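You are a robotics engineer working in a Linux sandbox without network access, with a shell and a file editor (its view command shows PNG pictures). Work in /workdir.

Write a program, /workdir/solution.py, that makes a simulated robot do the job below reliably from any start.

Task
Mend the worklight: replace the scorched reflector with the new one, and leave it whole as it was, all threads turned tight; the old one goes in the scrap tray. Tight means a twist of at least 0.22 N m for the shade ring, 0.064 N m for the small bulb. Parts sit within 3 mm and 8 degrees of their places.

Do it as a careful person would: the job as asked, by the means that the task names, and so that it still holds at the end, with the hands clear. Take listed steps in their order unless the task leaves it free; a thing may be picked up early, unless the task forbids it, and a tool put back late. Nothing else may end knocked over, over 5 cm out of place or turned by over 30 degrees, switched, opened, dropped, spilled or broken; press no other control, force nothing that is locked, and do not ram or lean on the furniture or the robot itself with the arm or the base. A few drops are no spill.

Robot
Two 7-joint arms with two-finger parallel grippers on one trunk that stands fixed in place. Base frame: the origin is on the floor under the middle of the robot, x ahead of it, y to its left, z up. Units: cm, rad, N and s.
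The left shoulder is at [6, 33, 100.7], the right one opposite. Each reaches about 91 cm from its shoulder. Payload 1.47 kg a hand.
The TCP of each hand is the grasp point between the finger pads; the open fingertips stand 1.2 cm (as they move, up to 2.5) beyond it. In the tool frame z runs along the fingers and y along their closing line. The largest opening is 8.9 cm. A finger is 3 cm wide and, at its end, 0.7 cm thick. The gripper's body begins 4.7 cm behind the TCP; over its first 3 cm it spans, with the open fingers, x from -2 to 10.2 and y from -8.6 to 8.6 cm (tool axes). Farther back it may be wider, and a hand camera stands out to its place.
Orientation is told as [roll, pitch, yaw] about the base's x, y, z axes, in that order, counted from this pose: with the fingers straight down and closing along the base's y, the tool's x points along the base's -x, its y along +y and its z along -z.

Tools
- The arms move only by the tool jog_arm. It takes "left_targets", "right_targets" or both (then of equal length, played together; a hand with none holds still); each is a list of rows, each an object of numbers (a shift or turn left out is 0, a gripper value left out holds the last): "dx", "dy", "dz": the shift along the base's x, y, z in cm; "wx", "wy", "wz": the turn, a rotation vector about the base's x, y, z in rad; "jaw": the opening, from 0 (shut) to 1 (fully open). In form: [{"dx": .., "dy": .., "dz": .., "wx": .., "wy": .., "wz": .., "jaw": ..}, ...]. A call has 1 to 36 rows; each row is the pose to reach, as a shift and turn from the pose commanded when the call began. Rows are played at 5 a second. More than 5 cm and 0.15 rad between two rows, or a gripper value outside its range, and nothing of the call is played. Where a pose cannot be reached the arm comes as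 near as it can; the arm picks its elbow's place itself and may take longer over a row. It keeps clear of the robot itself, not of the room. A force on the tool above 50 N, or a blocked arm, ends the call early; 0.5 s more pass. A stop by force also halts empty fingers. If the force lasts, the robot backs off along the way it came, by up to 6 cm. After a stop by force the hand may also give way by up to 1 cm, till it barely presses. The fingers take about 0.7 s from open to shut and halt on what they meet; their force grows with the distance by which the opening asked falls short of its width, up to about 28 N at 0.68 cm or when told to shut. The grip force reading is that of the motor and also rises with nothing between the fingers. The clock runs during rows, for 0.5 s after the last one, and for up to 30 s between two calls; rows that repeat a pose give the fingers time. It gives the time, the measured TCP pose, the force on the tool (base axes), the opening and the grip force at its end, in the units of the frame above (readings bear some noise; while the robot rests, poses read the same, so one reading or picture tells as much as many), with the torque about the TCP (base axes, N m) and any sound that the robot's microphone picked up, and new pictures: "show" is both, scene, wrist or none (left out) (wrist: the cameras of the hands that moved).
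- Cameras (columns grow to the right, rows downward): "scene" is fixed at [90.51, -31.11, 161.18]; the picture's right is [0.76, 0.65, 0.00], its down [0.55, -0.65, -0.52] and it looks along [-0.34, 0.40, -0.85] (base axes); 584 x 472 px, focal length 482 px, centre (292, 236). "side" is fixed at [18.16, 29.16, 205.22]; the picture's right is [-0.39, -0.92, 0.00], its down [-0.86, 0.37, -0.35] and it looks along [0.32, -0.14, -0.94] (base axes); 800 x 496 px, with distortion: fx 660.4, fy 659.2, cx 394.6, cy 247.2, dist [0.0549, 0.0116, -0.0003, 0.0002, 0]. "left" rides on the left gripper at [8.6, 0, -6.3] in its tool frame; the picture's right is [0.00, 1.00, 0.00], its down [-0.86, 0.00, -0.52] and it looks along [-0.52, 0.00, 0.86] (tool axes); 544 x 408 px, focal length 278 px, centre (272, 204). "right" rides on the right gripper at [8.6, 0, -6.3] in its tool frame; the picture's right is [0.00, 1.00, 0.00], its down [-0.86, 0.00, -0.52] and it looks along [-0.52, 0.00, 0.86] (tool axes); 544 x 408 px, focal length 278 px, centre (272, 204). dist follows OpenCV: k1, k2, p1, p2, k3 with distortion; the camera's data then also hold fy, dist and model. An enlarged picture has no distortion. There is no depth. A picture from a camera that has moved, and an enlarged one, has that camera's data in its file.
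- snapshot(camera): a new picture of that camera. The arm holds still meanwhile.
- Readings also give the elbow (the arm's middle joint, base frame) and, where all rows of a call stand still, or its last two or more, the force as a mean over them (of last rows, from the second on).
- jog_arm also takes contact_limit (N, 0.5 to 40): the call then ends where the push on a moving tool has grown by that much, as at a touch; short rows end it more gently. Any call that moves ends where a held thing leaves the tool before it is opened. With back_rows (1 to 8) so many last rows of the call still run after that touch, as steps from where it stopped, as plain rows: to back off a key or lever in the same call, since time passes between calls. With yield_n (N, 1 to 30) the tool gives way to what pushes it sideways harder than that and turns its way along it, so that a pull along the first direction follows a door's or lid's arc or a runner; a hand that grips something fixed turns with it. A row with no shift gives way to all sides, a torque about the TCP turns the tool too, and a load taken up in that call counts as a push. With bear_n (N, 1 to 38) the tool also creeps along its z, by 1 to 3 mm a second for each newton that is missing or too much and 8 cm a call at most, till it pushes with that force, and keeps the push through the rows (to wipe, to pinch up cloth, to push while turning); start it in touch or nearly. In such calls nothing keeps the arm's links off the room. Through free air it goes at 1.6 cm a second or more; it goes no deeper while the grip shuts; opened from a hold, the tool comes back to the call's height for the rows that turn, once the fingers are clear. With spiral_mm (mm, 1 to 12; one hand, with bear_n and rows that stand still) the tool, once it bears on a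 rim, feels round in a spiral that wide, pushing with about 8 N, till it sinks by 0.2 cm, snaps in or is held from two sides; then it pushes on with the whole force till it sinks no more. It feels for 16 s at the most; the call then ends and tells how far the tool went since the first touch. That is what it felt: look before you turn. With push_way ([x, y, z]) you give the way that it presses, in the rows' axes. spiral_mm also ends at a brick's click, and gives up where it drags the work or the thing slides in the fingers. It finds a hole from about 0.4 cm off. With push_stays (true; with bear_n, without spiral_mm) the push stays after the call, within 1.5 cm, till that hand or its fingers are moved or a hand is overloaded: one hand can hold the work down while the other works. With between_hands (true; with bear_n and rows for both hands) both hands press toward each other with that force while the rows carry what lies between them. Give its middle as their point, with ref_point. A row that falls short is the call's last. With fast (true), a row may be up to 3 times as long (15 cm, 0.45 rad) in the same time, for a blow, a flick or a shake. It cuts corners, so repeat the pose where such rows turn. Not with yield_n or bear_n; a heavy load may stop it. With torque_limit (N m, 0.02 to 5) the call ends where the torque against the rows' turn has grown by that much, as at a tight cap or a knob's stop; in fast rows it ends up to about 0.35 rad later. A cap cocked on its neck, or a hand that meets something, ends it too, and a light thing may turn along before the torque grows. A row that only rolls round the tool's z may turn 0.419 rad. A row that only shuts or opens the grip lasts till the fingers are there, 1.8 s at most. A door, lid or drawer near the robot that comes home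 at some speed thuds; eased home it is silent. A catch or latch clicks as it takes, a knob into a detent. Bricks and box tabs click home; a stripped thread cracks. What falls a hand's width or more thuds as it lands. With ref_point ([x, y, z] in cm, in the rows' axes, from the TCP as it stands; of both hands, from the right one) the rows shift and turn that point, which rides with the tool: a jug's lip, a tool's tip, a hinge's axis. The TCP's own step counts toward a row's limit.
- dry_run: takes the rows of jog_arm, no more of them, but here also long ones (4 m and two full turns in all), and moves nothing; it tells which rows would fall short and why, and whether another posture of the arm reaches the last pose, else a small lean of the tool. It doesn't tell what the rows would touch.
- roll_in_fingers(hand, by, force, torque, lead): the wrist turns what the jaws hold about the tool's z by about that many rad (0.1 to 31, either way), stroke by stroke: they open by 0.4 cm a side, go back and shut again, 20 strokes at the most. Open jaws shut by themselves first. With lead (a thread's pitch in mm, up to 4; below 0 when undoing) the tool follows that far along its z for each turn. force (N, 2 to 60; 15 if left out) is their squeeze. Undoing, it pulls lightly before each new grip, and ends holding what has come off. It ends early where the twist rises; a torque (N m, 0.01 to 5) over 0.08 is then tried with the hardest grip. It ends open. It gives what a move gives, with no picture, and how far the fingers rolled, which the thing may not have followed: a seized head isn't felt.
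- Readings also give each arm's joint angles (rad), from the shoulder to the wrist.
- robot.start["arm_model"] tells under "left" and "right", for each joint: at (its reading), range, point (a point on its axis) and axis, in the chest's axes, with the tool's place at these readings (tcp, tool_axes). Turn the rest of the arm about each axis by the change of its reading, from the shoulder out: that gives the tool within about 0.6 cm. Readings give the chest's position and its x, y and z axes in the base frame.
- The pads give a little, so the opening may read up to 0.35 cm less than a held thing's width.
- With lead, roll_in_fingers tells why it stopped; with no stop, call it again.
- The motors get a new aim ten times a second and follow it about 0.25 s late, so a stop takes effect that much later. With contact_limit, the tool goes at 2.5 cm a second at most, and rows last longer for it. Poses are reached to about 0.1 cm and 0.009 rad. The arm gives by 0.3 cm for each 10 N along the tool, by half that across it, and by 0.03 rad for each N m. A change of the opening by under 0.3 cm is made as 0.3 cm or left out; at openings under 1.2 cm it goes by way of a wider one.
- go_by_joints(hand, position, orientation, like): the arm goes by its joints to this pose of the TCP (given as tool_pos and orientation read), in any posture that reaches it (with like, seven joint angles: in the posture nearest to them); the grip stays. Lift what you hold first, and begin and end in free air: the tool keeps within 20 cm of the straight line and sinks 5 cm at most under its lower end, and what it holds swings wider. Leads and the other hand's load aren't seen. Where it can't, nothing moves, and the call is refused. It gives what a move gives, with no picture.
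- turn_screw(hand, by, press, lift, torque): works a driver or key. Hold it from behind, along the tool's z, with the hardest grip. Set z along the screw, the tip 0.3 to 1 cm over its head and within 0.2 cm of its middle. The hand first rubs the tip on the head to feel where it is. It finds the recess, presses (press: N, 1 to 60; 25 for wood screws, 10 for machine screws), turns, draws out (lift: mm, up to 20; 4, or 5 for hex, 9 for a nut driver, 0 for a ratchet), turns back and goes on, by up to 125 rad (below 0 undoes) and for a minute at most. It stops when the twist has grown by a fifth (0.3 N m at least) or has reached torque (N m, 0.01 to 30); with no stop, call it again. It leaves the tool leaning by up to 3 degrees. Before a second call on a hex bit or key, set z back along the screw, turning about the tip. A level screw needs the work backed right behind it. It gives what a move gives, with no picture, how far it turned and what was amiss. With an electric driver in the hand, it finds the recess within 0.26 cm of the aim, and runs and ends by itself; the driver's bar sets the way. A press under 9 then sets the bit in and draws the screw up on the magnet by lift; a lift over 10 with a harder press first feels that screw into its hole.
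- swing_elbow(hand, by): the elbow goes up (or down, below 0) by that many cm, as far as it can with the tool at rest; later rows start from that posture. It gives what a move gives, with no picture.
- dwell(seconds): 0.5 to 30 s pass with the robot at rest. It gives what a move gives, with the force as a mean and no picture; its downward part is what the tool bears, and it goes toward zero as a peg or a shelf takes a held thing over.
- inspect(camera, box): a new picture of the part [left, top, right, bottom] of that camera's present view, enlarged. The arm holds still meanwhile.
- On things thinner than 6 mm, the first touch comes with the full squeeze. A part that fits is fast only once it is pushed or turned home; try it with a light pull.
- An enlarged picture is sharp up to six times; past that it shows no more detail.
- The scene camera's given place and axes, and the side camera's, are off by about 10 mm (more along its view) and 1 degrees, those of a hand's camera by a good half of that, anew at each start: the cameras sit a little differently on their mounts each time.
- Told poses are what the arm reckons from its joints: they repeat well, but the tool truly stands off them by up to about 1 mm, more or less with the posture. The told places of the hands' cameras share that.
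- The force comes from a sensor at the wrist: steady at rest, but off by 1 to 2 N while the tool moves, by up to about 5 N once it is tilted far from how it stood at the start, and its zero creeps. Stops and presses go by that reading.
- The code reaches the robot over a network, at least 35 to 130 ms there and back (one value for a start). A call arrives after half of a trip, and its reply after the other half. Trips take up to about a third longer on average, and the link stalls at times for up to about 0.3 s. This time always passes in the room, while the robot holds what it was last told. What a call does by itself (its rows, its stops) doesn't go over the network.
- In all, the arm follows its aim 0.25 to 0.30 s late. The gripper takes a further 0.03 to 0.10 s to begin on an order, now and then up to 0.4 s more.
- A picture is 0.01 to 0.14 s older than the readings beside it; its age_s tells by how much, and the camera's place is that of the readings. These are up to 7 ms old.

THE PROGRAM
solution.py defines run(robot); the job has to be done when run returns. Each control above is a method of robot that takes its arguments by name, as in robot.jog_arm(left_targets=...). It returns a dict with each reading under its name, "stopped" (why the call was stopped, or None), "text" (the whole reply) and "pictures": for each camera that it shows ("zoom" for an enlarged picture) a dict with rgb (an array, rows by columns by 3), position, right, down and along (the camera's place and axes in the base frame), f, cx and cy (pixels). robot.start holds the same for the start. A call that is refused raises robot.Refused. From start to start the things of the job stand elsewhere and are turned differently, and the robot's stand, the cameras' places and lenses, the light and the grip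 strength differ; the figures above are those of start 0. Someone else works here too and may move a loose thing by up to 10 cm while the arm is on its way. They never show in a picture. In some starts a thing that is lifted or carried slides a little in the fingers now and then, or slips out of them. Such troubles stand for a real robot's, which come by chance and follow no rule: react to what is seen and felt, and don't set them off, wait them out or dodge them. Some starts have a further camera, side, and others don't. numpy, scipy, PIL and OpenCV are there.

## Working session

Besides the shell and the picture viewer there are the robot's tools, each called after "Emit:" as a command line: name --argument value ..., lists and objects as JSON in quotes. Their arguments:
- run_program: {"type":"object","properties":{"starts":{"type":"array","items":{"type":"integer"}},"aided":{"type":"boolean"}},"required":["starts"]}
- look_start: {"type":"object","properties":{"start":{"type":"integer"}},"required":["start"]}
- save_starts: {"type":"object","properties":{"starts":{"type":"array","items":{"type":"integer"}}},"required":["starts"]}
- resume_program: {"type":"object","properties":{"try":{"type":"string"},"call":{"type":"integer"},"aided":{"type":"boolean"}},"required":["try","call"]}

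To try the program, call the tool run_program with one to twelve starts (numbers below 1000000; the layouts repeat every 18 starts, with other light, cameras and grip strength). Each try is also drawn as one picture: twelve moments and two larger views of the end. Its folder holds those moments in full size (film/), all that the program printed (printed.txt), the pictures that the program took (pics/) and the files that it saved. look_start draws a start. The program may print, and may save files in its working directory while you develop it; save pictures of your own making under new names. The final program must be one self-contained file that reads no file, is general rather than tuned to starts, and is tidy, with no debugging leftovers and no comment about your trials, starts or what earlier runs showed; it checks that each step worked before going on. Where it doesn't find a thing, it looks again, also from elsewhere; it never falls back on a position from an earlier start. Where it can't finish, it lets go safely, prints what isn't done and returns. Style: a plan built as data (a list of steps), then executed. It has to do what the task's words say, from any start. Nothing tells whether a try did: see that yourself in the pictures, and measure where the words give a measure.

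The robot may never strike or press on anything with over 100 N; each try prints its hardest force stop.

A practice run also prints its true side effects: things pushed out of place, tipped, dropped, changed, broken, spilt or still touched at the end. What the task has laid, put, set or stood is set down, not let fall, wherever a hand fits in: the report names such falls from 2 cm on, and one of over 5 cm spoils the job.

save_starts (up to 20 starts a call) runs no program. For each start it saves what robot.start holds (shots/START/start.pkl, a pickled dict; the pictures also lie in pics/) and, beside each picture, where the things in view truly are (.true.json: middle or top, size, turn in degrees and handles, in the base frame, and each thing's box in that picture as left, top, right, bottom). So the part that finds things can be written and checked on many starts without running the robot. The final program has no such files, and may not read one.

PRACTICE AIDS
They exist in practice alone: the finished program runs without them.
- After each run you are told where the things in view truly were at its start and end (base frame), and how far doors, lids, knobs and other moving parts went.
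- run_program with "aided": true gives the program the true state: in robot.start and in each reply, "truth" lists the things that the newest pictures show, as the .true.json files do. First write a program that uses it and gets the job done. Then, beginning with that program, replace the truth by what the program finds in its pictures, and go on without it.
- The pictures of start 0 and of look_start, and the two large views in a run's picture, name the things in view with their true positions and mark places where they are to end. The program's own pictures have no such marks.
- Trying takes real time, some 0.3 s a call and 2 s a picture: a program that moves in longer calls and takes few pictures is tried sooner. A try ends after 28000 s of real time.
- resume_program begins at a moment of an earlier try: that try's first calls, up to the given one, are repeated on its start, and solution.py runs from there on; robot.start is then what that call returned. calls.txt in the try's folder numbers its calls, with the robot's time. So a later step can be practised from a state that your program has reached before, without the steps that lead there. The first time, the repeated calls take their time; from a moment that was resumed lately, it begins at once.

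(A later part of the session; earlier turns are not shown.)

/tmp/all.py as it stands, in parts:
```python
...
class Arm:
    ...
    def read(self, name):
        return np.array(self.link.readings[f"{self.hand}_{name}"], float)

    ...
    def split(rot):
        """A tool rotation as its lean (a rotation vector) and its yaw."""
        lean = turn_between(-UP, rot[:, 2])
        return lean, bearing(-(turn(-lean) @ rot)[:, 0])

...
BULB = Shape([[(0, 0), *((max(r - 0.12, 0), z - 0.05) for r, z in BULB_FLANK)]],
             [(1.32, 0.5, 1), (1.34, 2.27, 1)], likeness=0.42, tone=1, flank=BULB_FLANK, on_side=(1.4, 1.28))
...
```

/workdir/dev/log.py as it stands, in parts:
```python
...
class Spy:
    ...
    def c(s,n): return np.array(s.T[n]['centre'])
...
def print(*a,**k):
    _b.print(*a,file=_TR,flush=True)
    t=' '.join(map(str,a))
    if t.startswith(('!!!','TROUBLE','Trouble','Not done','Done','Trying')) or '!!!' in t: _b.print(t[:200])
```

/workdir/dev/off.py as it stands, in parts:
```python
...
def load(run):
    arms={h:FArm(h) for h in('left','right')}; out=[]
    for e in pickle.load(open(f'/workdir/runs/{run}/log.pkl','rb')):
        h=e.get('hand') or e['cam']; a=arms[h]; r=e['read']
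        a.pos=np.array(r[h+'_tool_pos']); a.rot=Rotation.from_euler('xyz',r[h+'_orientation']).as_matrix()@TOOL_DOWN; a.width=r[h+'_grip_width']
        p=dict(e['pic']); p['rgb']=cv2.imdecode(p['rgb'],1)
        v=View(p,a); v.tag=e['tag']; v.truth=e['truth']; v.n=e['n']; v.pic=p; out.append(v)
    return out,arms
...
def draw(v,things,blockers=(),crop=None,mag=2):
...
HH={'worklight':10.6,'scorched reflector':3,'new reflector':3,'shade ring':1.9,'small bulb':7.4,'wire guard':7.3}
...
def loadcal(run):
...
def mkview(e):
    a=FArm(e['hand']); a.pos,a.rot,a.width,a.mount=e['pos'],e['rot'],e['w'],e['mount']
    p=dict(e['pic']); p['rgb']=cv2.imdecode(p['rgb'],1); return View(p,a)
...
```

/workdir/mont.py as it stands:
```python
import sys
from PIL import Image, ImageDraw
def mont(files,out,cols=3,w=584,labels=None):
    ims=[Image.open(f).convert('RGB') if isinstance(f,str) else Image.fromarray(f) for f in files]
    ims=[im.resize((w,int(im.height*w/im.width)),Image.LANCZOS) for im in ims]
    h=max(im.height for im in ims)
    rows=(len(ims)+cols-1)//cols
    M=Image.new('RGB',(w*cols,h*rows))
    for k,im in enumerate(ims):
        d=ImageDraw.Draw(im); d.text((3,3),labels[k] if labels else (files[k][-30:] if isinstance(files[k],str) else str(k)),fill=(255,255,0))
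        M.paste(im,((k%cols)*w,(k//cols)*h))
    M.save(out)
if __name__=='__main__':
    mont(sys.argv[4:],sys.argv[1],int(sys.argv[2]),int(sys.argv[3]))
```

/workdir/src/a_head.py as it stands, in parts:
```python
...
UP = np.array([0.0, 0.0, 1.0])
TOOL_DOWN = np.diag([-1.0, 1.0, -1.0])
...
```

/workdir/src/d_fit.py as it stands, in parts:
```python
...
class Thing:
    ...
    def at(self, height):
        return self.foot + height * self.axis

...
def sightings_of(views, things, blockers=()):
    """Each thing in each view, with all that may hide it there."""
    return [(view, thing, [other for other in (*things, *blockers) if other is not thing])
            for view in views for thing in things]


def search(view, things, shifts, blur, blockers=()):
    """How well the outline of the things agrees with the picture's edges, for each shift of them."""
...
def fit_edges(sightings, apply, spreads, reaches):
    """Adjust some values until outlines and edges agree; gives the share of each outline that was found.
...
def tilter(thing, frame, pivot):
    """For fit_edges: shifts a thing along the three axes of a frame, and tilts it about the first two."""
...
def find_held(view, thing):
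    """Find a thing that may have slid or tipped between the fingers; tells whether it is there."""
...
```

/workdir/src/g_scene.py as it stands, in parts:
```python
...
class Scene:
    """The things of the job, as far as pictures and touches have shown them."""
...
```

```bash
cd /workdir && f=runs/044_start206/trace.txt; awk '/^TIGHTEN shade/{n++} n==1' $f | sed 's/  */ /g' | grep -v "contact_limit': 5" | head -75 | cut -c1-215
```

```text
TIGHTEN shade rin@[57.42 4.48 80.6 ] lamp err[0.12 0.08 0.05] tilt 0/0 
 #280 jog_ l t657 [57.39, 4.54, 82.84] [0.003, 0.002, 2.532] F [0.07, 0.04, -0.32] T 0.02 w 7.05 j7 -0.038 
 #281 jog_ l t658 [57.43, 4.52, 86.86] [0.003, 0.002, 2.532] F [0.3, 0.5, -0.9] T 0.02 w 7.05 j7 -0.045 
SIGHT shade rin@[57.13 4.52 80.6 ] lamp err[-0.17 0.12 0.05] tilt 0/0 
LET_GO shade rin@[57.13 4.52 80.6 ] lamp err[-0.17 0.12 0.05] tilt 0/0 
CHOOSE_GRIP small bul@[63.03 16.06 72. ] table err[-0.07 0.06 -0.02] tilt 0/0 left [0. 0. 5.4] [ 0. 0. -1.] 
MAKE_READY small bul@[63.03 16.06 72. ] table err[-0.07 0.06 -0.02] tilt 0/0 
CHOOSE_GRIP small bul@[63.03 16.06 72. ] table err[-0.07 0.06 -0.02] tilt 0/0 left [0. 0. 5.4] [ 0. 0. -1.] 
 #283 jog_ l t662 [63.02, 16.04, 87.04] [-0.002, -0.004, -2.028] F [0.4, 0.3, -0.6] T 0.01 w 6.24 j7 1.339 
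SIGHT small bul@[63.04 16.03 72. ] table err[-0.06 0.03 -0.02] tilt 0/0 
 #286 jog_ l t665 [63.1, 16.12, 83.63] [-0.003, 0.005, -2.031] F [0.6, 0.2, -0.6] T 0.03 w 6.24 j7 1.337 
 #287 jog_ l t666 [63.05, 15.99, 83.65] [0.007, 0.007, -2.032] F [0.4, 0.4, -0.3] T 0.02 w 6.24 j7 1.337 
 #288 jog_ l t669 [62.95, 16.07, 77.35] [0.0, 0.0, -2.031] F [0.4, 0.4, -0.3] T 0.03 w 6.24 j7 1.319 {'contact_limit': 4} 
SIGHT small bul@[62.98 15.97 72. ] table err[-0.12 -0.03 -0.02] tilt 0/0 
 #290 jog_ l t670 [62.99, 15.91, 77.47] [0.0, 0.002, -2.031] F [0.6, 0.4, -0.6] T 0.02 w 6.24 j7 1.323 
 #291 jog_ l t672 [63.01, 15.91, 77.48] [0.0, -0.002, -2.031] F [0.17, 0.51, 0.37] T 0.01 w 4.29 j7 1.319 
 #293 jog_ l t674 [62.97, 15.92, 80.39] [-0.002, -0.002, -2.031] F [0.5, 0.4, -1.1] T 0.03 w 4.29 j7 1.326 
CHECK_HOLD small bul@[62.95 15.97 74.97] hand err[-0.13 0.01 0.05] tilt 1/0 hold [ 0.05 -0.03 5.42] [ 1.12 -0.28] 
 #296 jog_ l t676 [62.99, 15.99, 90.17] [-0.002, -0.002, -2.031] F [0.2, 0.6, -0.8] T 0.01 w 4.29 j7 1.342 
 #297 jog_ l t680 [52.68, 6.96, 90.15] [-0.003, 0.011, 2.633] F [0.6, 0.5, -1.0] T 0.01 w 4.29 j7 0.033 
AIM_AT_SOCKET worklight@[57.24 4.44 72. ] err[-0.06 0.04 0. ] tilt 0/0 
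 #300 jog_ l t681 [57.08, 4.41, 90.0] [-0.003, 0.009, 2.635] F [0.0, 0.2, -1.3] T 0.03 w 4.29 j7 0.045 
CHECK_HOLD small bul@[56.92 4.58 84.14] hand err[-0.46 0.27 -0.38] tilt 1/1 ??? hold [-0.28 -0.05 5.86] [-0.73 1.07] 
 #303 jog_ l t682 [57.57, 4.29, 90.11] [0.009, -0.007, 2.627] F [0.4, 0.2, -0.9] T 0.03 w 4.29 j7 0.026 
 #304 jog_ l t684 [57.54, 4.31, 88.74] [0.007, -0.007, 2.636] F [0.4, 0.3, -0.9] T 0.03 w 4.29 j7 0.035 {'contact_limit': 3} 
 #305 jog_ l t685 [57.55, 4.29, 88.88] [0.017, -0.007, 2.635] F [0.4, 0.3, -0.8] T 0.03 w 4.29 j7 0.028 
 #306 jog_ l t686 [57.56, 4.29, 88.9] [0.015, -0.007, 2.635] F [0.2, 0.2, -1.1] T 0.02 w 4.29 j7 0.03 
 #307 jog_ l t686 [57.44, 4.31, 88.78] [0.007, -0.007, 2.635] F [0.0, 0.3, -0.9] T 0.02 w 4.29 j7 0.037 
 #308 jog_ l t687 [57.54, 4.27, 88.78] [0.007, -0.007, 2.635] F [-0.1, 0.4, -0.8] T 0.01 w 4.29 j7 0.037 
 #309 jog_ l t690 [57.51, 4.3, 87.92] [0.007, -0.009, 2.635] F [-0.1, 0.8, -0.7] T 0.02 w 4.29 j7 0.037 {'contact_limit': 2} ['stopped in row 11 (left hand): the force on the tool changed by as much as was asked; th
LOWER small bul@[57.23 4.47 82.07] hand err[-0.37 0.26 -0.36] tilt 0/1 ??? 0.47 
 #310 jog_ l t692 [57.5, 4.31, 87.87] [0.007, -0.009, 2.635] F [-2.42, 2.12, 4.37] T 0.03 w 4.29 j7 0.038 {'bear_n': 5, 'push_way': [0, 0, -1]} 
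 #311 jog_ l t696 [57.12, 4.46, 87.03] [0.005, 0.01, 2.636] F [-1.94, 1.76, 3.0] T 0.01 w 4.29 j7 0.04 {'bear_n': 5, 'push_way': [0, 0, -1], 'spiral_mm': 4} ['the left tool went since the first touch: [-0.38, 0.17, 
Trouble: the small bulb did not go onto the lamp.
TRUTH worklight [57.3, 4.4, 77.3] t0 y-88.0 | scorched [60.0, -27.3, 73.9] t0 y-110.0 | new refle [57.4, 4.4, 81.9] t0 y-113.0 | shade rin [57.3, 4.4, 81.5] t0 y108.0 | small bul [57.3, 4.4, 85.2] t0 y-67.0 | wire g
 #313 jog_ l t698 [57.13, 4.47, 90.54] [0.005, 0.009, 2.636] F [0.3, 0.4, -0.8] T 0.03 w 4.29 j7 0.037 
 #314 jog_ l t699 [53.1, 6.8, 90.56] [0.011, -0.005, 2.634] F [0.6, 0.2, -0.8] T 0.02 w 4.29 j7 0.021 
AIM_AT_SOCKET worklight@[56.96 4.61 72. ] err[-0.04 0.01 0. ] tilt 0/0 
 #317 jog_ l t700 [57.33, 4.35, 90.57] [0.009, -0.005, 2.634] F [0.6, 0.5, -0.6] T 0.02 w 4.24 j7 0.033 
CHECK_HOLD small bul@[56.98 4.59 84.65] hand err[-0.43 0.24 -0.38] tilt 1/0 ??? hold [-0.39 -0.09 5.92] [-0.12 2.11] 
 #320 jog_ l t702 [57.3, 4.44, 90.52] [0.023, -0.005, 2.632] F [0.3, 0.6, -1.1] T 0.03 w 4.24 j7 0.019 
 #321 jog_ l t703 [57.28, 4.46, 88.89] [0.023, -0.005, 2.632] F [0.2, 0.4, -1.0] T 0.01 w 4.24 j7 0.021 {'contact_limit': 3} 
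 #322 jog_ l t704 [57.3, 4.45, 88.89] [0.021, 0.004, 2.632] F [0.8, 0.4, -0.3] T 0.02 w 4.24 j7 0.021 
 #323 jog_ l t707 [57.35, 4.43, 88.08] [0.021, 0.004, 2.632] F [0.5, 0.2, -0.2] T 0.02 w 4.24 j7 0.023 {'contact_limit': 2} ['stopped in row 11 (left hand): the force on the tool changed by as much as was asked; the
LOWER small bul@[57.01 4.58 82.15] hand err[-0.51 0.29 -0.47] tilt 0/1 ??? 0.55 
 #324 jog_ l t709 [57.36, 4.41, 88.07] [0.021, 0.005, 2.632] F [-1.5, 1.22, 4.59] T 0.03 w 4.24 j7 0.023 {'bear_n': 5, 'push_way': [0, 0, -1]} 
 #325 jog_ l t714 [56.86, 4.68, 87.01] [0.014, 0.01, 2.629] F [-1.62, 1.09, 3.37] T 0.01 w 4.24 j7 0.026 {'bear_n': 5, 'push_way': [0, 0, -1], 'spiral_mm': 4} ['the left tool went since the first touch: [-0.51, 0.28
Trouble: the small bulb did not go onto the lamp.
TRUTH worklight [57.0, 4.6, 77.3] t0 y-88.0 | scorched [60.0, -27.3, 73.9] t0 y-110.0 | new refle [57.1, 4.6, 81.9] t0 y-113.0 | shade rin [57.0, 4.6, 81.5] t0 y108.0 | small bul [57.0, 4.6, 85.2] t0 y-67.0 | wire g
 #327 jog_ l t716 [56.85, 4.69, 90.64] [0.012, 0.011, 2.629] F [0.3, 0.6, -1.2] T 0.01 w 4.24 j7 0.024 
 #328 jog_ l t717 [52.94, 6.81, 90.55] [0.021, -0.004, 2.63] F [0.6, 0.3, -0.9] T 0.02 w 4.24 j7 0.009 
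AIM_AT_SOCKET worklight@[56.69 4.81 72. ] err[-0.01 0.01 0. ] tilt 0/0 
 #331 jog_ l t719 [57.08, 4.74, 90.67] [0.021, 0.002, 2.637] F [-0.1, 0.6, -1.0] T 0.01 w 4.24 j7 0.023 
CHECK_HOLD small bul@[56.82 4.89 84.8 ] hand err[-0.4 0.27 -0.43] tilt 0/0 ??? hold [-0.31 -0.13 5.87] [-0.07 2.7 ] 
 #334 jog_ l t720 [57.04, 4.66, 90.69] [0.03, 0.004, 2.63] F [0.6, 0.5, -0.7] T 0.03 w 4.24 j7 0.01 
 #335 jog_ l t722 [56.99, 4.63, 88.8] [0.023, -0.007, 2.637] F [0.4, 0.7, -0.9] T 0.03 w 4.24 j7 0.028 {'contact_limit': 3} 
 #336 jog_ l t722 [56.98, 4.64, 88.78] [0.03, 0.004, 2.637] F [0.4, 0.2, -0.8] T 0.03 w 4.24 j7 0.019 
 #337 jog_ l t725 [56.94, 4.69, 87.88] [0.03, 0.002, 2.637] F [-0.1, 0.6, 0.1] T 0.02 w 4.24 j7 0.021 {'contact_limit': 2} ['stopped in row 11 (left hand): the force on the tool changed by as much as was asked; the 
LOWER small bul@[56.65 4.79 82.01] hand err[-0.35 0.21 -0.41] tilt 0/1 ??? 0.41 
 #338 jog_ l t728 [56.92, 4.71, 87.81] [0.03, 0.002, 2.637] F [-2.2, 1.95, 4.2] T 0.01 w 4.24 j7 0.021 {'bear_n': 5, 'push_way': [0, 0, -1]} 
 #339 jog_ l t731 [56.59, 4.82, 87.0] [0.019, 0.016, 2.63] F [-2.6, 1.99, 3.07] T 0.02 w 4.24 j7 0.024 {'bear_n': 5, 'push_way': [0, 0, -1], 'spiral_mm': 4} ['the left tool went since the first touch: [-0.33, 0.09, 
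Trouble: the small bulb did not go onto the lamp.
TRUTH worklight [56.7, 4.7, 77.3] t0 y-87.0 | scorched [60.0, -27.3, 73.9] t0 y-110.0 | new refle [56.8, 4.8, 81.9] t0 y-112.0 | shade rin [56.7, 4.7, 81.5] t0 y109.0 | small bul [56.7, 4.7, 85.2] t0 y-66.0 | wire g
 #341 jog_ l t733 [56.58, 4.85, 90.59] [0.019, 0.018, 2.63] F [0.3, 0.3, -0.5] T 0.02 w 4.24 j7 0.021 
 #342 jog_ l t734 [52.63, 7.08, 90.53] [0.029, -0.005, 2.63] F [0.7, 0.4, -1.0] T 0.03 w 4.24 j7 0.0 
AIM_AT_SOCKET worklight@[56.35 4.98 72. ] err[-0.05 0.08 0. ] tilt 0/0 
 #345 jog_ l t736 [56.67, 4.86, 90.6] [0.028, 0.002, 2.639] F [0.2, 0.4, -0.8] T 0.03 w 4.24 j7 0.021 
CHECK_HOLD small bul@[56.34 5.1 84.69] hand err[-0.37 0.27 -0.44] tilt 1/1 ??? hold [-0.42 -0.22 5.91] [0.53 3.64] 
 #348 jog_ l t737 [56.68, 4.75, 90.56] [0.028, 0.002, 2.639] F [0.2, 0.4, -1.1] T 0.01 w 4.24 j7 0.023 
 #349 jog_ l t738 [56.69, 4.76, 90.55] [0.036, 0.002, 2.63] F [0.3, 0.4, -1.1] T 0.01 w 4.24 j7 0.007 
 #350 jog_ l t739 [56.65, 4.79, 88.87] [0.037, 0.01, 2.639] F [0.6, 0.3, -0.8] T 0.02 w 4.24 j7 0.016 {'contact_limit': 3} 
 #351 jog_ l t740 [56.68, 4.88, 88.81] [0.037, 0.0, 2.63] F [0.6, 0.5, -0.8] T 0.02 w 4.24 j7 0.005 
 #352 jog_ l t741 [56.71, 4.81, 88.88] [0.037, 0.002, 2.63] F [0.4, 0.3, -0.9] T 0.01 w 4.24 j7 0.007 
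 #353 jog_ l t744 [56.74, 4.81, 87.99] [0.037, 0.002, 2.63] F [0.3, 0.4, -0.4] T 0.03 w 4.24 j7 0.007 {'contact_limit': 2} ['stopped in row 12 (left hand): the force on the tool changed by as much as was asked; the 
LOWER small bul@[56.38 5.01 82.08] hand err[-0.41 0.3 -0.45] tilt 0/1 ??? 0.48 
```

```bash
cd /workdir && cat dev/off.py dev/holds.py dev/sh.py | cut -c1-240
```

```text
"""offline helpers: load the source parts and logged pictures"""
import pickle,glob,sys,os
sys.path.insert(0,'/workdir')
from mont import mont
for _f in sorted(glob.glob('/workdir/src/*.py')): exec(compile(open(_f).read(),_f,'exec'))
np.set_printoptions(precision=3,suppress=True,linewidth=160)
class FArm:
    def __init__(s,h): s.hand=h; s.mount=np.zeros(6); s.side=1 if h=='left' else -1
def load(run):
    arms={h:FArm(h) for h in('left','right')}; out=[]
    for e in pickle.load(open(f'/workdir/runs/{run}/log.pkl','rb')):
        h=e.get('hand') or e['cam']; a=arms[h]; r=e['read']
        a.pos=np.array(r[h+'_tool_pos']); a.rot=Rotation.from_euler('xyz',r[h+'_orientation']).as_matrix()@TOOL_DOWN; a.width=r[h+'_grip_width']
        p=dict(e['pic']); p['rgb']=cv2.imdecode(p['rgb'],1)
        v=View(p,a); v.tag=e['tag']; v.truth=e['truth']; v.n=e['n']; v.pic=p; out.append(v)
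    return out,arms
def u8(a): return np.clip(a,0,255).astype(np.uint8)
def draw(v,things,blockers=(),crop=None,mag=2):
    im=cv2.resize(u8(v.rgb),None,fx=mag,fy=mag,interpolation=cv2.INTER_CUBIC); allp=[]
    for t in things:
        P,N,C=t.outline(v,[o for o in (*things,*blockers) if o is not t]); ok=v.shows(P)
        px=v.project(P); allp.append(px)
        for p,o in zip(px,ok): cv2.circle(im,tuple(np.rint(((p+.5)*mag-.5)*8).astype(int)),8,(0,255,0) if o else (255,0,255),-1,cv2.LINE_AA,3)
    if crop:
        a=np.concatenate(allp); c=(a.min(0)+a.max(0))/2*mag; h=(a.max(0)-a.min(0)).max()/2*mag*crop
        M=np.array([[1,0,h-c[0]],[0,1,h-c[1]]]); im=cv2.warpAffine(im,M,(int(2*h),int(2*h)))
    return im
def truths(V):
    T={}
    for v in V: T.update(v.truth)
    return T
def calib(views,arm,things,blockers=(),verbose=False):
    home=[t.foot.copy() for t in things]; seen=[]
    for v in views:
        for t,h in zip(things,home): t.foot=h.copy()
        best=(-9,None)
        for dz in(-1.6,-.8,0,.8,1.6):
            sh=level_shifts(2.5,.25)+dz*UP; sc=search(v,things,sh,.16,blockers)
            if sc.max()>best[0]: best=(sc.max(),sh[sc.argmax()])
        shifter(things,np.eye(3))(best[1])
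        sup=fit_edges(sightings_of([v],things,blockers),shifter(things,np.eye(3)),[.5]*3,[.4,.25,.15])
        seen.append(things[0].foot-home[0])
        if verbose: print('   ',round(best[0],2),seen[-1],np.array(sup))
    A=np.vstack([np.hstack([np.eye(3)[:,:2],-v.tool_rot]) for v in views]); x=np.linalg.lstsq(A,np.concatenate(seen),rcond=None)[0]
    for t,h in zip(things,home): t.foot=h+[x[0],x[1],0]
    m0=arm.mount+np.r_[x[2:],0,0,0]; mv=shifter(things,np.eye(3)[:2])
    def ap(val):
        mv(val[:2]); arm.mount=m0+val[2:]
    ap(np.zeros(8))
    return fit_edges(sightings_of(views,things,blockers),ap,[.5]*5+[.012]*3,[.3,.2,.12,.1])
SH={'worklight':'STAND','scorched reflector':'REFLECTOR','new reflector':'REFLECTOR','shade ring':'RING','small bulb':'BULB','wire guard':'GUARD'}
HH={'worklight':10.6,'scorched reflector':3,'new reflector':3,'shade ring':1.9,'small bulb':7.4,'wire guard':7.3}
def tthing(T,n): return Thing(n,globals()[SH[n]],np.array(T[n]['centre'])-UP*HH[n]/2)
def loadcal(run):
    V,arms=load(run); T={}
    for v in V: T={**T,**v.truth}; v.T=T
    for h,a in arms.items():
        W=[v for v in V if v.arm is a and (v.tag.startswith('cal') or v.tag=='') and v.focal<280][:3]
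        if os.path.exists(f'/workdir/runs/{run}/mounts.pkl'): a.mount=pickle.load(open(f'/workdir/runs/{run}/mounts.pkl','rb'))[h]; continue
        if not W: continue
        r,g=tthing(W[-1].T,'scorched reflector'),tthing(W[-1].T,'wire guard'); z=r.foot[:2].copy()
        r.foot[2]=80.4; g.foot[2]=81.75
        r.shape=REFLECTOR; g.shape=GUARD
        calib(W,a,[r,g]); a.off=r.foot[:2]-z
    return V,arms
def mkview(e):
    a=FArm(e['hand']); a.pos,a.rot,a.width,a.mount=e['pos'],e['rot'],e['w'],e['mount']
    p=dict(e['pic']); p['rgb']=cv2.imdecode(p['rgb'],1); return View(p,a)
def mkscene(e):
    sc=Scene(); T=e['T']; sc.set_lamp(tthing(T,'worklight').foot)
    for p in sc.parts:
        t=T.get(p.name)
        if not t: p.place='unknown'; continue
        p.foot=tthing(T,p.name).foot
        p.place='unknown' if t['tilt']>8 else 'table' if p.foot[2]<72.8 else 'lamp' if level_gap(p.foot,sc.stand.foot)<.5 and p.foot[2]<72+p.entry+.3 else 'unknown'
    return sc
import sys,re,glob
for r in sorted(glob.glob(f'/workdir/runs/{sys.argv[1]}_start*')):
    out=[];last=None
    for l in open(r+'/trace.txt'):
        if l.startswith('CHOOSE_GRIP'): last=None
        if l.startswith('CHECK_HOLD'):
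            m=re.search(r'hold \[(.*?)\] \[(.*?)\]',l); f=[float(x) for x in m[1].split()]; a=[float(x) for x in m[2].split()]
            if last and (max(abs(x-y) for x,y in zip(f,last[0]))>.25 or max(abs(x-y) for x,y in zip(a,last[1]))>4): out.append(f"{l[11:20]} {last}->{f,a}")
            last=(f,a)
    print(r[-7:],*out,sep='\n   ')
exec(open('/workdir/dev/off.py').read())
V,arms=load(sys.argv[1]); sel=sys.argv[2]
if sel=='list': print([(v.n,v.tag) for v in V if v.focal<280])
else:
    ns=[int(x) for x in sel.split(',')]; W=[v for n in ns for v in V if v.n==n]
    mont([u8(v.rgb) for v in W],'/workdir/v/a.png',int(sys.argv[3]),int(sys.argv[4]),[f'{v.n} {v.tag}' for v in W])
```

```bash
cd /workdir && cat > dev/t27.py <<'E'
exec(open('/workdir/dev/off.py').read())
V,arms=loadcal('044_start206'); V={v.n:v for v in V}
ims=[]
for n,foot in ((295,(62.95,15.97,74.97)),(302,(56.92,4.58,84.14)),(302,(57.3,4.4,84.55)),(301,(56.92,4.58,84.14))):
    v=V[n]; t=Thing('b',BULB,np.array(foot)); print(n,v.tag,v.focal,v.truth.get('small bulb',{}).get('centre'))
    ims.append(draw(v,[t],crop=1.3,mag=2))
mont(ims,'/workdir/v/a.png',2,620,['295','302 est','302 true','301'])
E
python dev/t27.py
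```

```text
295 check_hold:small bulb 510.6 [63.1, 16.0, 78.6]
302 check_hold:small bulb 510.6 [57.3, 4.3, 88.2]
302 check_hold:small bulb 510.6 [57.3, 4.3, 88.2]
301 check_hold:small bulb 277.8 [57.3, 4.3, 88.2]
```

View /workdir/v/a.png

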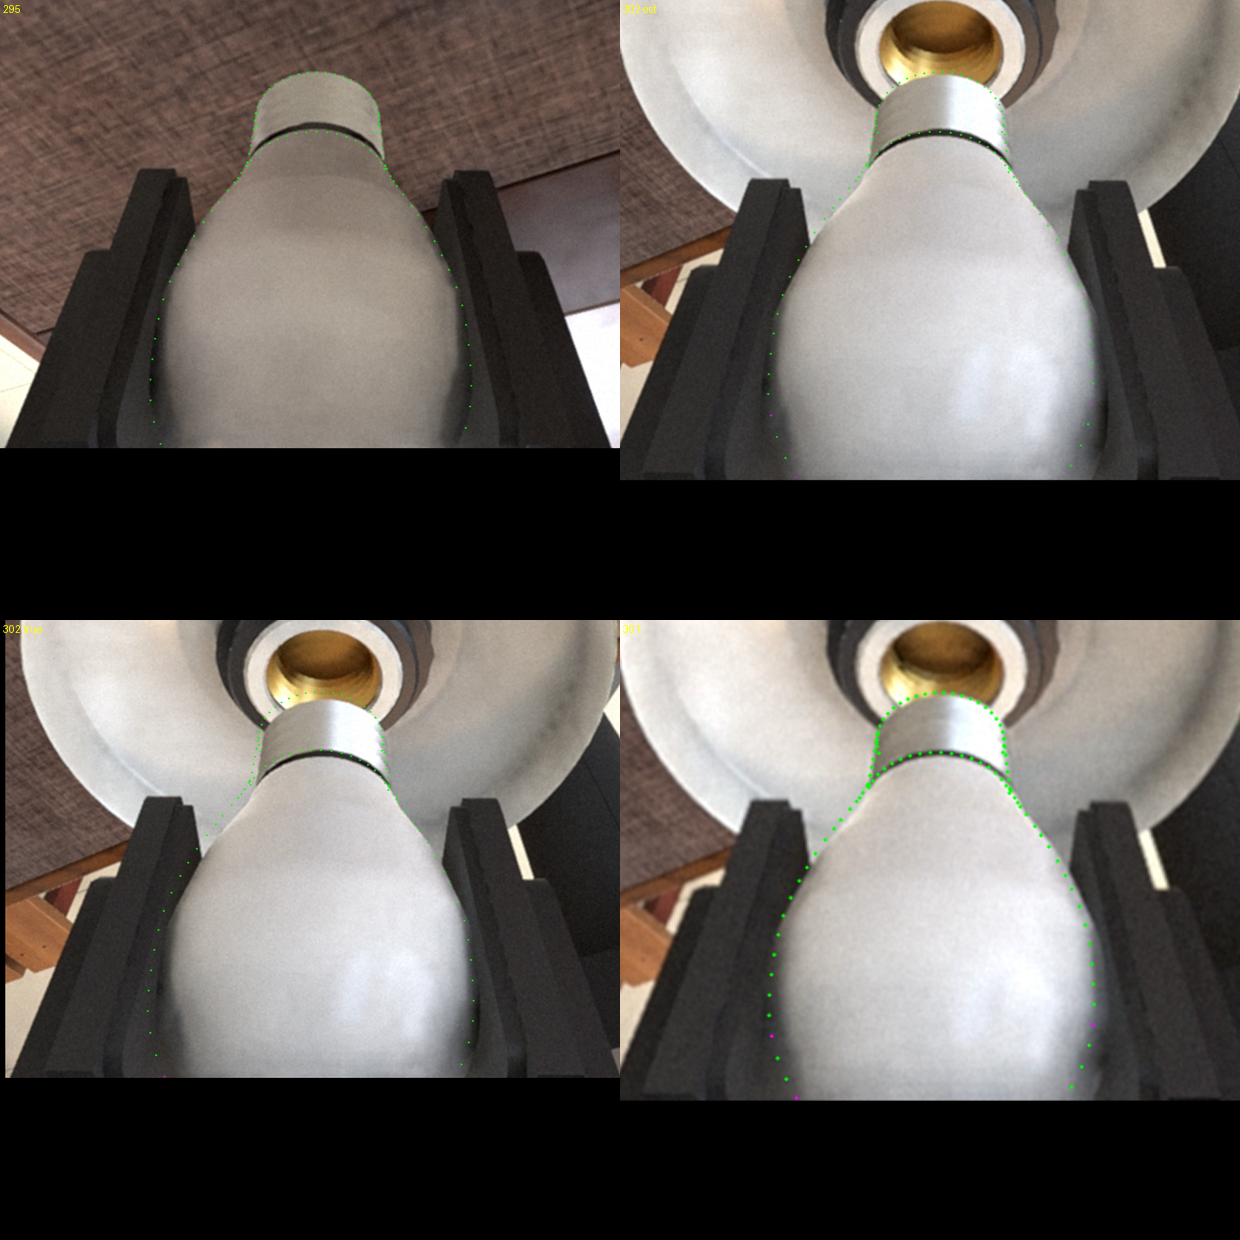

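```bash
cd /workdir && cat > dev/t28.py <<'E'
import sys,re,glob,numpy as np
np.set_printoptions(precision=2,suppress=True)
E={}
for r in sorted(glob.glob('/workdir/runs/03[3-9]_start*')+glob.glob('/workdir/runs/04*_start*')):
    last=None
    try: F=open(r+'/trace.txt')
    except: continue
    for l in F:
        if l.startswith('CHOOSE_GRIP'): last=None
        if l.startswith('CHECK_HOLD'):
            m=re.search(r'err\[(.*?)\] tilt (\S+).*hold \[(.*?)\] \[(.*?)\]',l)
            if not m: continue
            e,f,a=[np.array([float(x) for x in m[k].split()]) for k in (1,3,4)]
            E.setdefault(l[11:16],[]).append(np.r_[np.hypot(*e[:2]),e[2]])
            if last is not None and (np.abs(f-last[0]).max()>.3 or np.abs(a-last[1]).max()>5) and abs(a[0])<20: print(r[-12:],l[11:16],'d',f-last[0],'da',a-last[1],'err',last[2],'->',e,m[2])
            last=(f,a,e)
for k,v in E.items():
    v=np.array(v); print(k,len(v),'xy',np.percentile(v[:,0],[50,90,99]),'z',np.percentile(v[:,1],[1,10,50,90,99]))
E
python dev/t28.py
```

```text
/033_start44 scorc d [-0.01  0.04  0.43] da [0.25 1.41] err [ 0.01 -0.08  0.12] -> [-0.04 -0.05  0.07] 1/1
/035_start76 scorc d [ 0.19 -0.02  0.35] da [-3.55 -0.02] err [ 0.1  -0.28  0.14] -> [ 0.02 -0.23  0.1 ] 2/2
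/035_start77 small d [ 0.01 -0.36 -0.04] da [0.7  6.62] err [ 0.04 -0.08  0.12] -> [-0.02 -0.    0.17] 4/4
/035_start77 wire  d [0.02 0.07 0.31] da [0.29 0.71] err [0.05 0.   0.18] -> [-0.01 -0.01  0.15] 1/1
/035_start89 wire  d [ 0.05 -0.02  0.83] da [0.3  0.31] err [ 0.08 -0.01  0.18] -> [-0.01 -0.04  0.11] 0/0
/035_start89 scorc d [0.01 0.02 0.7 ] da [-0.28  1.34] err [ 0.01 -0.13  0.23] -> [-0.13 -0.1   0.14] 1/1
038_start113 new r d [-0.01 -0.18  1.02] da [0.18 1.88] err [ 0.04 -0.18  0.08] -> [-0.   -0.11  0.09] 1/1
038_start116 small d [-0.09  0.4  -0.15] da [-0.3  -6.83] err [0.18 0.13 0.21] -> [-0.05  0.24  0.17] 4/4
038_start119 new r d [-0.02 -0.21  0.67] da [-0.28  3.65] err [-0.07 -0.09  0.08] -> [-0.09 -0.03  0.13] 2/2
038_start121 new r d [-0.02  0.56 -0.65] da [ -2.1  -14.83] err [-0.33 -0.02 -1.12] -> [-0.02 -0.14 -0.02] 9/9
038_start123 wire  d [-0.03  0.2   1.1 ] da [ 0.74 -2.75] err [ 0.06 -0.03  0.22] -> [-0.   -0.07  0.1 ] 2/2
039_start123 small d [-0.06  0.37 -0.19] da [ 0.19 -4.73] err [ 0.07 -0.08  0.11] -> [-0.01 -0.08  0.17] 3/3
040_start115 small d [-3.27 -0.08  3.73] da [38.09  0.79] err [-0.51  3.09  2.6 ] -> [0.04 0.07 0.13] 22/22
040_start120 new r d [ 0.08 -0.08  0.64] da [-1.34  1.21] err [ 0.08 -0.09  0.06] -> [ 0.01 -0.08  0.04] 1/1
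043_start209 scorc d [-0.31  0.02  0.19] da [1.86 1.01] err [ 0.2 -0.2  0.3] -> [ 0.09 -0.07  0.08] 1/1
044_start206 small d [-0.33 -0.02  0.44] da [-1.85  1.35] err [-0.13  0.01  0.05] -> [-0.46  0.27 -0.38] 1/1
044_start206 small d [-0.33  0.14 -0.1 ] da [ 7.33 -1.91] err [-0.37  0.27 -0.44] -> [-0.36  0.24 -0.33] 4/5
wire  257 xy [0.09 0.18 0.24] z [-0.01  0.04  0.12  0.2   0.36]
small 255 xy [0.1  0.21 0.57] z [-0.38 -0.01  0.08  0.18  0.28]
shade 274 xy [0.09 0.19 0.24] z [-0.03  0.03  0.11  0.19  0.27]
scorc 123 xy [0.15 0.26 0.34] z [-0.02  0.06  0.14  0.26  0.31]
new r 125 xy [0.14 0.25 0.3 ] z [-0.07  0.04  0.13  0.24  0.32]
```

```bash
cd /workdir && cat > dev/mkheld.py <<'E'
# collect held views (wide+zoom) with the hold believed before and the truth
exec(open('/workdir/dev/off.py').read())
import re
S=[]
for r in sorted(glob.glob('/workdir/runs/03[3589]_start*')+glob.glob('/workdir/runs/04[0134]_start*')):
    if not os.path.exists(r+'/mounts.pkl'): continue
    L=pickle.load(open(r+'/log.pkl','rb')); M=pickle.load(open(r+'/mounts.pkl','rb'))
    H=[l for l in open(r+'/trace.txt') if l.startswith(('CHECK_HOLD','CHOOSE_GRIP'))]
    holds=[];last=None
    for l in H:
        if l.startswith('CHOOSE'): last=None; continue
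        m=re.search(r'hold \[(.*?)\] \[(.*?)\]',l); f,a=[np.array([float(x) for x in m[k].split()]) for k in (1,2)]
        holds.append((last,(f,a))); last=(f,a)
    P=[(a,b) for a,b in zip(L,L[1:]) if a['tag'].startswith('check_hold') and b['tag']==a['tag'] and b['cam']=='zoom']
    if len(P)!=len(holds): print('skip',r,len(P),len(holds)); continue
    for (a,b),(before,after) in zip(P,holds):
        name=a['tag'][11:]; t=b['truth'].get(name) or a['truth'].get(name); h=a['hand']; rd=a['read']
        if not t or abs(after[1][0])>15: continue
        base=dict(hand=h,pos=np.array(rd[h+'_tool_pos']),rot=Rotation.from_euler('xyz',rd[h+'_orientation']).as_matrix()@TOOL_DOWN,w=rd[h+'_grip_width'],mount=M[h])
        S.append(dict(run=r.split('/')[-1],n=a['n'],name=name,t=t,before=before,after=after,views=[dict(base,pic=a['pic']),dict(base,pic=b['pic'])]))
print(len(S))
for k in ('small','wire','shade','new','scorc'): pickle.dump([s for s in S if s['name'].startswith(k)],open(f'/tmp/held_{k}.pkl','wb'))
E
python dev/mkheld.py; ls -la /tmp/held*
```

```text
970
-rw-r--r-- 1 agent agent  80288558 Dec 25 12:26 /tmp/held_new.pkl
-rw-r--r-- 1 agent agent  73986935 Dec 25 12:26 /tmp/held_scorc.pkl
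-rw-r--r-- 1 agent agent 162847119 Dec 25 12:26 /tmp/held_shade.pkl
-rw-r--r-- 1 agent agent 148575755 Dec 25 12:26 /tmp/held_small.pkl
-rw-r--r-- 1 agent agent 163066100 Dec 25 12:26 /tmp/held_wire.pkl
```

```bash
cd /workdir && cat > dev/t29.py <<'E'
# held fit with different priors, over logged views
exec(open('/workdir/dev/off.py').read())
cv2.setNumThreads(1)
kind=sys.argv[1]; full=len(sys.argv)>3
S=pickle.load(open(f'/tmp/held_{kind}.pkl','rb'))
def mk(spreads):
    def fit_held(views, thing, reaches):
        rot = views[0].tool_rot
        move = tilter(thing, rot, views[0].tool_pos + rot[:, 2])
        return min(fit_edges(sightings_of(views, [thing]), move, spreads, reaches))
    return fit_held
variants=eval(sys.argv[2]); R={i:[] for i in range(len(variants))}
for s in S:
    W=[mkview(e) for e in s['views']]; sc=Scene(); p=next(q for q in sc.parts if q.name==s['name']); v=W[0]
    f,a=s['before'] or s['after']; a=np.r_[a/100,-np.sqrt(1-np.sum((a/100)**2))]
    if s['before'] is None and not p.aside: f=np.array([0,0,p.grip]); a=-UP
    for i,sp in enumerate(variants):
        fit_held=mk(sp) if sp else fit_held
        p.foot,p.axis=v.tool_pos+v.tool_rot@f,v.tool_rot@a
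        if full: find_held(v,p)
        else: fit_held([v],p,[.35,.25,.2,.12])
        fit_held(W,p,[.2,.12,.1])
        e=p.at(HH[p.name]/2)-s['t']['centre']; R[i].append(np.r_[e@v.tool_rot,np.degrees(np.arccos(p.axis[2]))-s['t']['tilt']])
for i,sp in enumerate(variants):
    e=np.array(R[i]); print(kind,sp,'median',np.median(e,0).round(2),'p90',np.percentile(np.abs(e-np.median(e,0)),90,axis=0).round(2))
    d=np.linalg.norm((e-np.median(e,0))[:,:3],axis=1)
    print('    ',[(S[k]['run'][:3]+S[k]['run'][9:],S[k]['n'],float(d[k].round(2))) for k in np.argsort(-d)[:9]])
E
V="[[.3,.15,.3,.05,.06],[.1,.15,.3,.05,.06],[.05,.15,.3,.05,.04],[.03,.15,.3,.05,.03]]"
(time python dev/t29.py small "$V") 2>&1 | grep -v "^$\|user\|sys" & python dev/t29.py wire "$V"; wait
```

```text
small [0.3, 0.15, 0.3, 0.05, 0.06] median [-0.05 -0.01 -0.12  0.28] p90 [0.15 0.15 0.13 1.09]
     [('040115', 99, 4.19), ('044206', 332, 0.67), ('044206', 318, 0.64), ('044206', 346, 0.64), ('044206', 362, 0.63), ('044206', 376, 0.57), ('044206', 394, 0.54), ('039116', 293, 0.35), ('044206', 409, 0.33)]
small [0.1, 0.15, 0.3, 0.05, 0.06] median [-0.05 -0.   -0.12  0.27] p90 [0.14 0.15 0.13 1.08]
     [('040115', 99, 4.15), ('044206', 332, 0.71), ('044206', 346, 0.62), ('044206', 362, 0.62), ('044206', 376, 0.57), ('044206', 318, 0.56), ('044206', 394, 0.53), ('044206', 409, 0.45), ('039116', 293, 0.35)]
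small [0.05, 0.15, 0.3, 0.05, 0.04] median [-0.04 -0.   -0.12  0.29] p90 [0.14 0.15 0.14 1.11]
     [('040115', 99, 4.13), ('044206', 332, 0.77), ('044206', 362, 0.62), ('044206', 346, 0.59), ('044206', 376, 0.56), ('044206', 318, 0.55), ('044206', 394, 0.53), ('044206', 409, 0.51), ('039116', 293, 0.33)]
small [0.03, 0.15, 0.3, 0.05, 0.03] median [-0.03 -0.   -0.12  0.29] p90 [0.15 0.15 0.16 1.13]
     [('040115', 99, 4.11), ('044206', 332, 0.79), ('044206', 362, 0.57), ('044206', 376, 0.57), ('044206', 346, 0.57), ('044206', 318, 0.54), ('044206', 394, 0.53), ('044206', 409, 0.52), ('038120', 78, 0.35)]
real	1m1.626s
wire [0.3, 0.15, 0.3, 0.05, 0.06] median [-0.03  0.02 -0.15  0.2 ] p90 [0.11 0.14 0.1  0.49]
     [('039115', 55, 2.24), ('03576', 51, 1.25), ('038123', 58, 1.12), ('03589', 53, 1.03), ('03976', 339, 0.86), ('039116', 73, 0.34), ('040116', 53, 0.32), ('039116', 350, 0.3), ('039116', 69, 0.29)]
wire [0.1, 0.15, 0.3, 0.05, 0.06] median [-0.03  0.02 -0.15  0.21] p90 [0.11 0.14 0.11 0.5 ]
     [('039115', 55, 2.25), ('03576', 51, 1.35), ('038123', 58, 1.12), ('03589', 53, 1.05), ('03976', 339, 0.84), ('039116', 73, 0.34), ('040116', 53, 0.32), ('039116', 350, 0.3), ('039116', 69, 0.29)]
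wire [0.05, 0.15, 0.3, 0.05, 0.04] median [-0.03  0.02 -0.15  0.21] p90 [0.11 0.14 0.11 0.5 ]
     [('039115', 55, 2.25), ('03576', 51, 1.37), ('038123', 58, 1.13), ('03589', 53, 1.08), ('03976', 339, 0.83), ('039116', 73, 0.34), ('040116', 53, 0.32), ('039116', 350, 0.3), ('040116', 49, 0.29)]
wire [0.03, 0.15, 0.3, 0.05, 0.03] median [-0.03  0.02 -0.15  0.22] p90 [0.11 0.14 0.11 0.49]
     [('039115', 55, 2.26), ('03576', 51, 1.36), ('038123', 58, 1.15), ('03589', 53, 1.09), ('03976', 339, 0.81), ('039116', 73, 0.33), ('040116', 53, 0.31), ('039116', 350, 0.3), ('040116', 49, 0.29)]
```

```bash
cd /workdir && cat > dev/t30.py <<'E'
# all candidates of find_held over logged views
exec(open('/workdir/dev/off.py').read())
cv2.setNumThreads(1)
def cands(view, thing):
    rot = view.tool_rot; pivot=view.tool_pos + rot[:, 2]
    move = tilter(thing, rot, pivot); h=(pivot-thing.foot)@thing.axis; home=thing.at(h)
    slides = np.array([(x, y, z) for x in np.arange(-1.6, 1.7, 0.2) for y in (-0.2, 0, 0.2) for z in np.arange(-0.9, 3.1, 0.3)])
    guesses = []
    for sway in (-0.12, 0, 0.12):
        for tip in np.arange(-0.4, 0.41, 0.1):
            move(np.array([0, 0, 0, sway, tip]))
            scores = search(view, [thing], slides @ rot.T, 0.15)
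            guesses.append((scores.max() - 0.25 * np.hypot(sway, tip), [*slides[scores.argmax()], sway, tip]))
    fits = []
    for guess in [np.zeros(5)] + [guess for _, guess in sorted(guesses)[-7:]]:
        move(np.array(guess))
        fits.append((fit_held([view], thing, [0.35, 0.25, 0.2, 0.12]), thing.foot, thing.axis,(thing.at(h)-home)@rot))
    return fits
for kind in sys.argv[1:]:
    out=[]
    for s in pickle.load(open(f'/tmp/held_{kind}.pkl','rb')):
        if s['run']=='044_start206' and s['n']>305: continue
        v=mkview(s['views'][0]); sc=Scene(); p=next(q for q in sc.parts if q.name==s['name'])
        f,a=s['before'] or s['after']; a=np.r_[a/100,-np.sqrt(1-np.sum((a/100)**2))]
        if s['before'] is None and not p.aside: f=np.array([0,0,p.grip]); a=-UP
        p.foot,p.axis=v.tool_pos+v.tool_rot@f,v.tool_rot@a
        out.append((s['run'],s['n'],[(sup,d,(ft+ax*HH[p.name]/2-s['t']['centre'])@v.tool_rot,np.degrees(np.arccos(ax[2]))-s['t']['tilt']) for sup,ft,ax,d in cands(v,p)]))
    pickle.dump(out,open(f'/tmp/cands_{kind}.pkl','wb'))
E
(timeout 570 python dev/t30.py small new &  timeout 570 python dev/t30.py wire; wait); ls /tmp/cands*
```

```text
/tmp/cands_new.pkl
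/tmp/cands_small.pkl
```

```bash
cd /workdir && (nohup python dev/t30.py wire >/dev/null 2>&1 &) ; (nohup python dev/t30.py shade scorc >/dev/null 2>&1 &); cat > dev/t31.py <<'E'
import pickle,sys,numpy as np
np.set_printoptions(precision=2,suppress=True)
for kind in sys.argv[1:]:
    C=pickle.load(open(f'/tmp/cands_{kind}.pkl','rb'))
    med=np.median([c[2][0][2] for c in C],0)
    for h,k in ((.05,0),(.05,.3),(.05,.5),(.1,0),(.1,.3),(.15,0)):
        d=[];lo=[]
        for run,n,F in C:
            sc=[f[0]-(i>0)*h-min(k*abs(f[1][0]),.15) for i,f in enumerate(F)]; b=int(np.argmax(sc)); d.append(np.linalg.norm(F[b][2]-med)); lo.append(sc[b])
        d=np.array(d); print(kind,h,k,'min support',np.sort(lo)[:3],[(C[i][0][:3]+C[i][0][9:],C[i][1],float(d[i].round(2))) for i in np.argsort(-d)[:6]])
    for run,n,F in C:
        if (run,n)==('044_start206',301):
            for f in F: print(round(f[0],2),f[1],f[2]-med,round(f[3],1))
E
python dev/t31.py small new
```

```text
small 0.05 0 min support [0.59 0.63 0.64] [('039116', 293, 0.35), ('040116', 92, 0.31), ('038116', 237, 0.31), ('040116', 266, 0.3), ('040116', 259, 0.28), ('039116', 300, 0.26)]
small 0.05 0.3 min support [0.55 0.58 0.62] [('039116', 293, 0.35), ('040116', 92, 0.31), ('038116', 237, 0.31), ('040116', 266, 0.3), ('040116', 259, 0.28), ('039116', 300, 0.26)]
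small 0.05 0.5 min support [0.53 0.54 0.59] [('039116', 293, 0.35), ('040116', 92, 0.31), ('038116', 237, 0.31), ('040116', 266, 0.3), ('040116', 259, 0.28), ('039116', 300, 0.26)]
small 0.1 0 min support [0.59 0.63 0.64] [('039116', 293, 0.35), ('040116', 92, 0.31), ('038116', 237, 0.31), ('040116', 266, 0.3), ('040116', 259, 0.28), ('039116', 300, 0.26)]
small 0.1 0.3 min support [0.55 0.58 0.62] [('039116', 293, 0.35), ('040116', 92, 0.31), ('038116', 237, 0.31), ('040116', 266, 0.3), ('040116', 259, 0.28), ('039116', 300, 0.26)]
small 0.15 0 min support [0.59 0.63 0.64] [('039116', 293, 0.35), ('040116', 92, 0.31), ('038116', 237, 0.31), ('040116', 266, 0.3), ('040116', 259, 0.28), ('039116', 300, 0.26)]
0.7 [-0.08  0.04  0.07] [-0.17 -0.    0.1 ] -0.4
0.56 [-0.46  0.14  0.31] [-0.43  0.05  0.33] 9.5
0.54 [-1.25  0.01  1.15] [-1.13 -0.03  1.15] 16.1
0.67 [-0.27  0.1   0.18] [-0.31  0.03  0.22] 3.8
0.63 [-0.32  0.04  0.44] [-0.45 -0.01  0.47] 2.6
0.55 [-1.18  0.02  1.13] [-1.13 -0.03  1.15] 11.1
0.61 [-0.94  0.    0.93] [-0.96 -0.04  0.97] 4.7
0.75 [-0.41  0.04  0.46] [-0.49 -0.01  0.49] -0.0
new 0.05 0 min support [0.59 0.69 0.77] [('038121', 168, 1.33), ('039116', 221, 0.31), ('038116', 164, 0.3), ('043206', 224, 0.28), ('040116', 186, 0.27), ('03323', 168, 0.27)]
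new 0.05 0.3 min support [0.58 0.68 0.76] [('038121', 168, 1.33), ('039116', 221, 0.31), ('038116', 164, 0.3), ('040116', 186, 0.27), ('03323', 168, 0.27), ('039116', 228, 0.25)]
new 0.05 0.5 min support [0.58 0.68 0.76] [('038121', 168, 1.33), ('039116', 221, 0.31), ('038116', 164, 0.3), ('040116', 186, 0.27), ('03323', 168, 0.27), ('039116', 228, 0.25)]
new 0.1 0 min support [0.54 0.64 0.72] [('038121', 168, 1.33), ('039116', 221, 0.31), ('038116', 164, 0.3), ('040116', 186, 0.27), ('03323', 168, 0.27), ('039116', 228, 0.25)]
new 0.1 0.3 min support [0.53 0.63 0.71] [('038121', 168, 1.33), ('039116', 221, 0.31), ('038116', 164, 0.3), ('040116', 186, 0.27), ('03323', 168, 0.27), ('039116', 228, 0.25)]
new 0.15 0 min support [0.49 0.59 0.67] [('038121', 168, 1.33), ('039116', 221, 0.31), ('038116', 164, 0.3), ('040116', 186, 0.27), ('03323', 168, 0.27), ('039116', 228, 0.25)]
```

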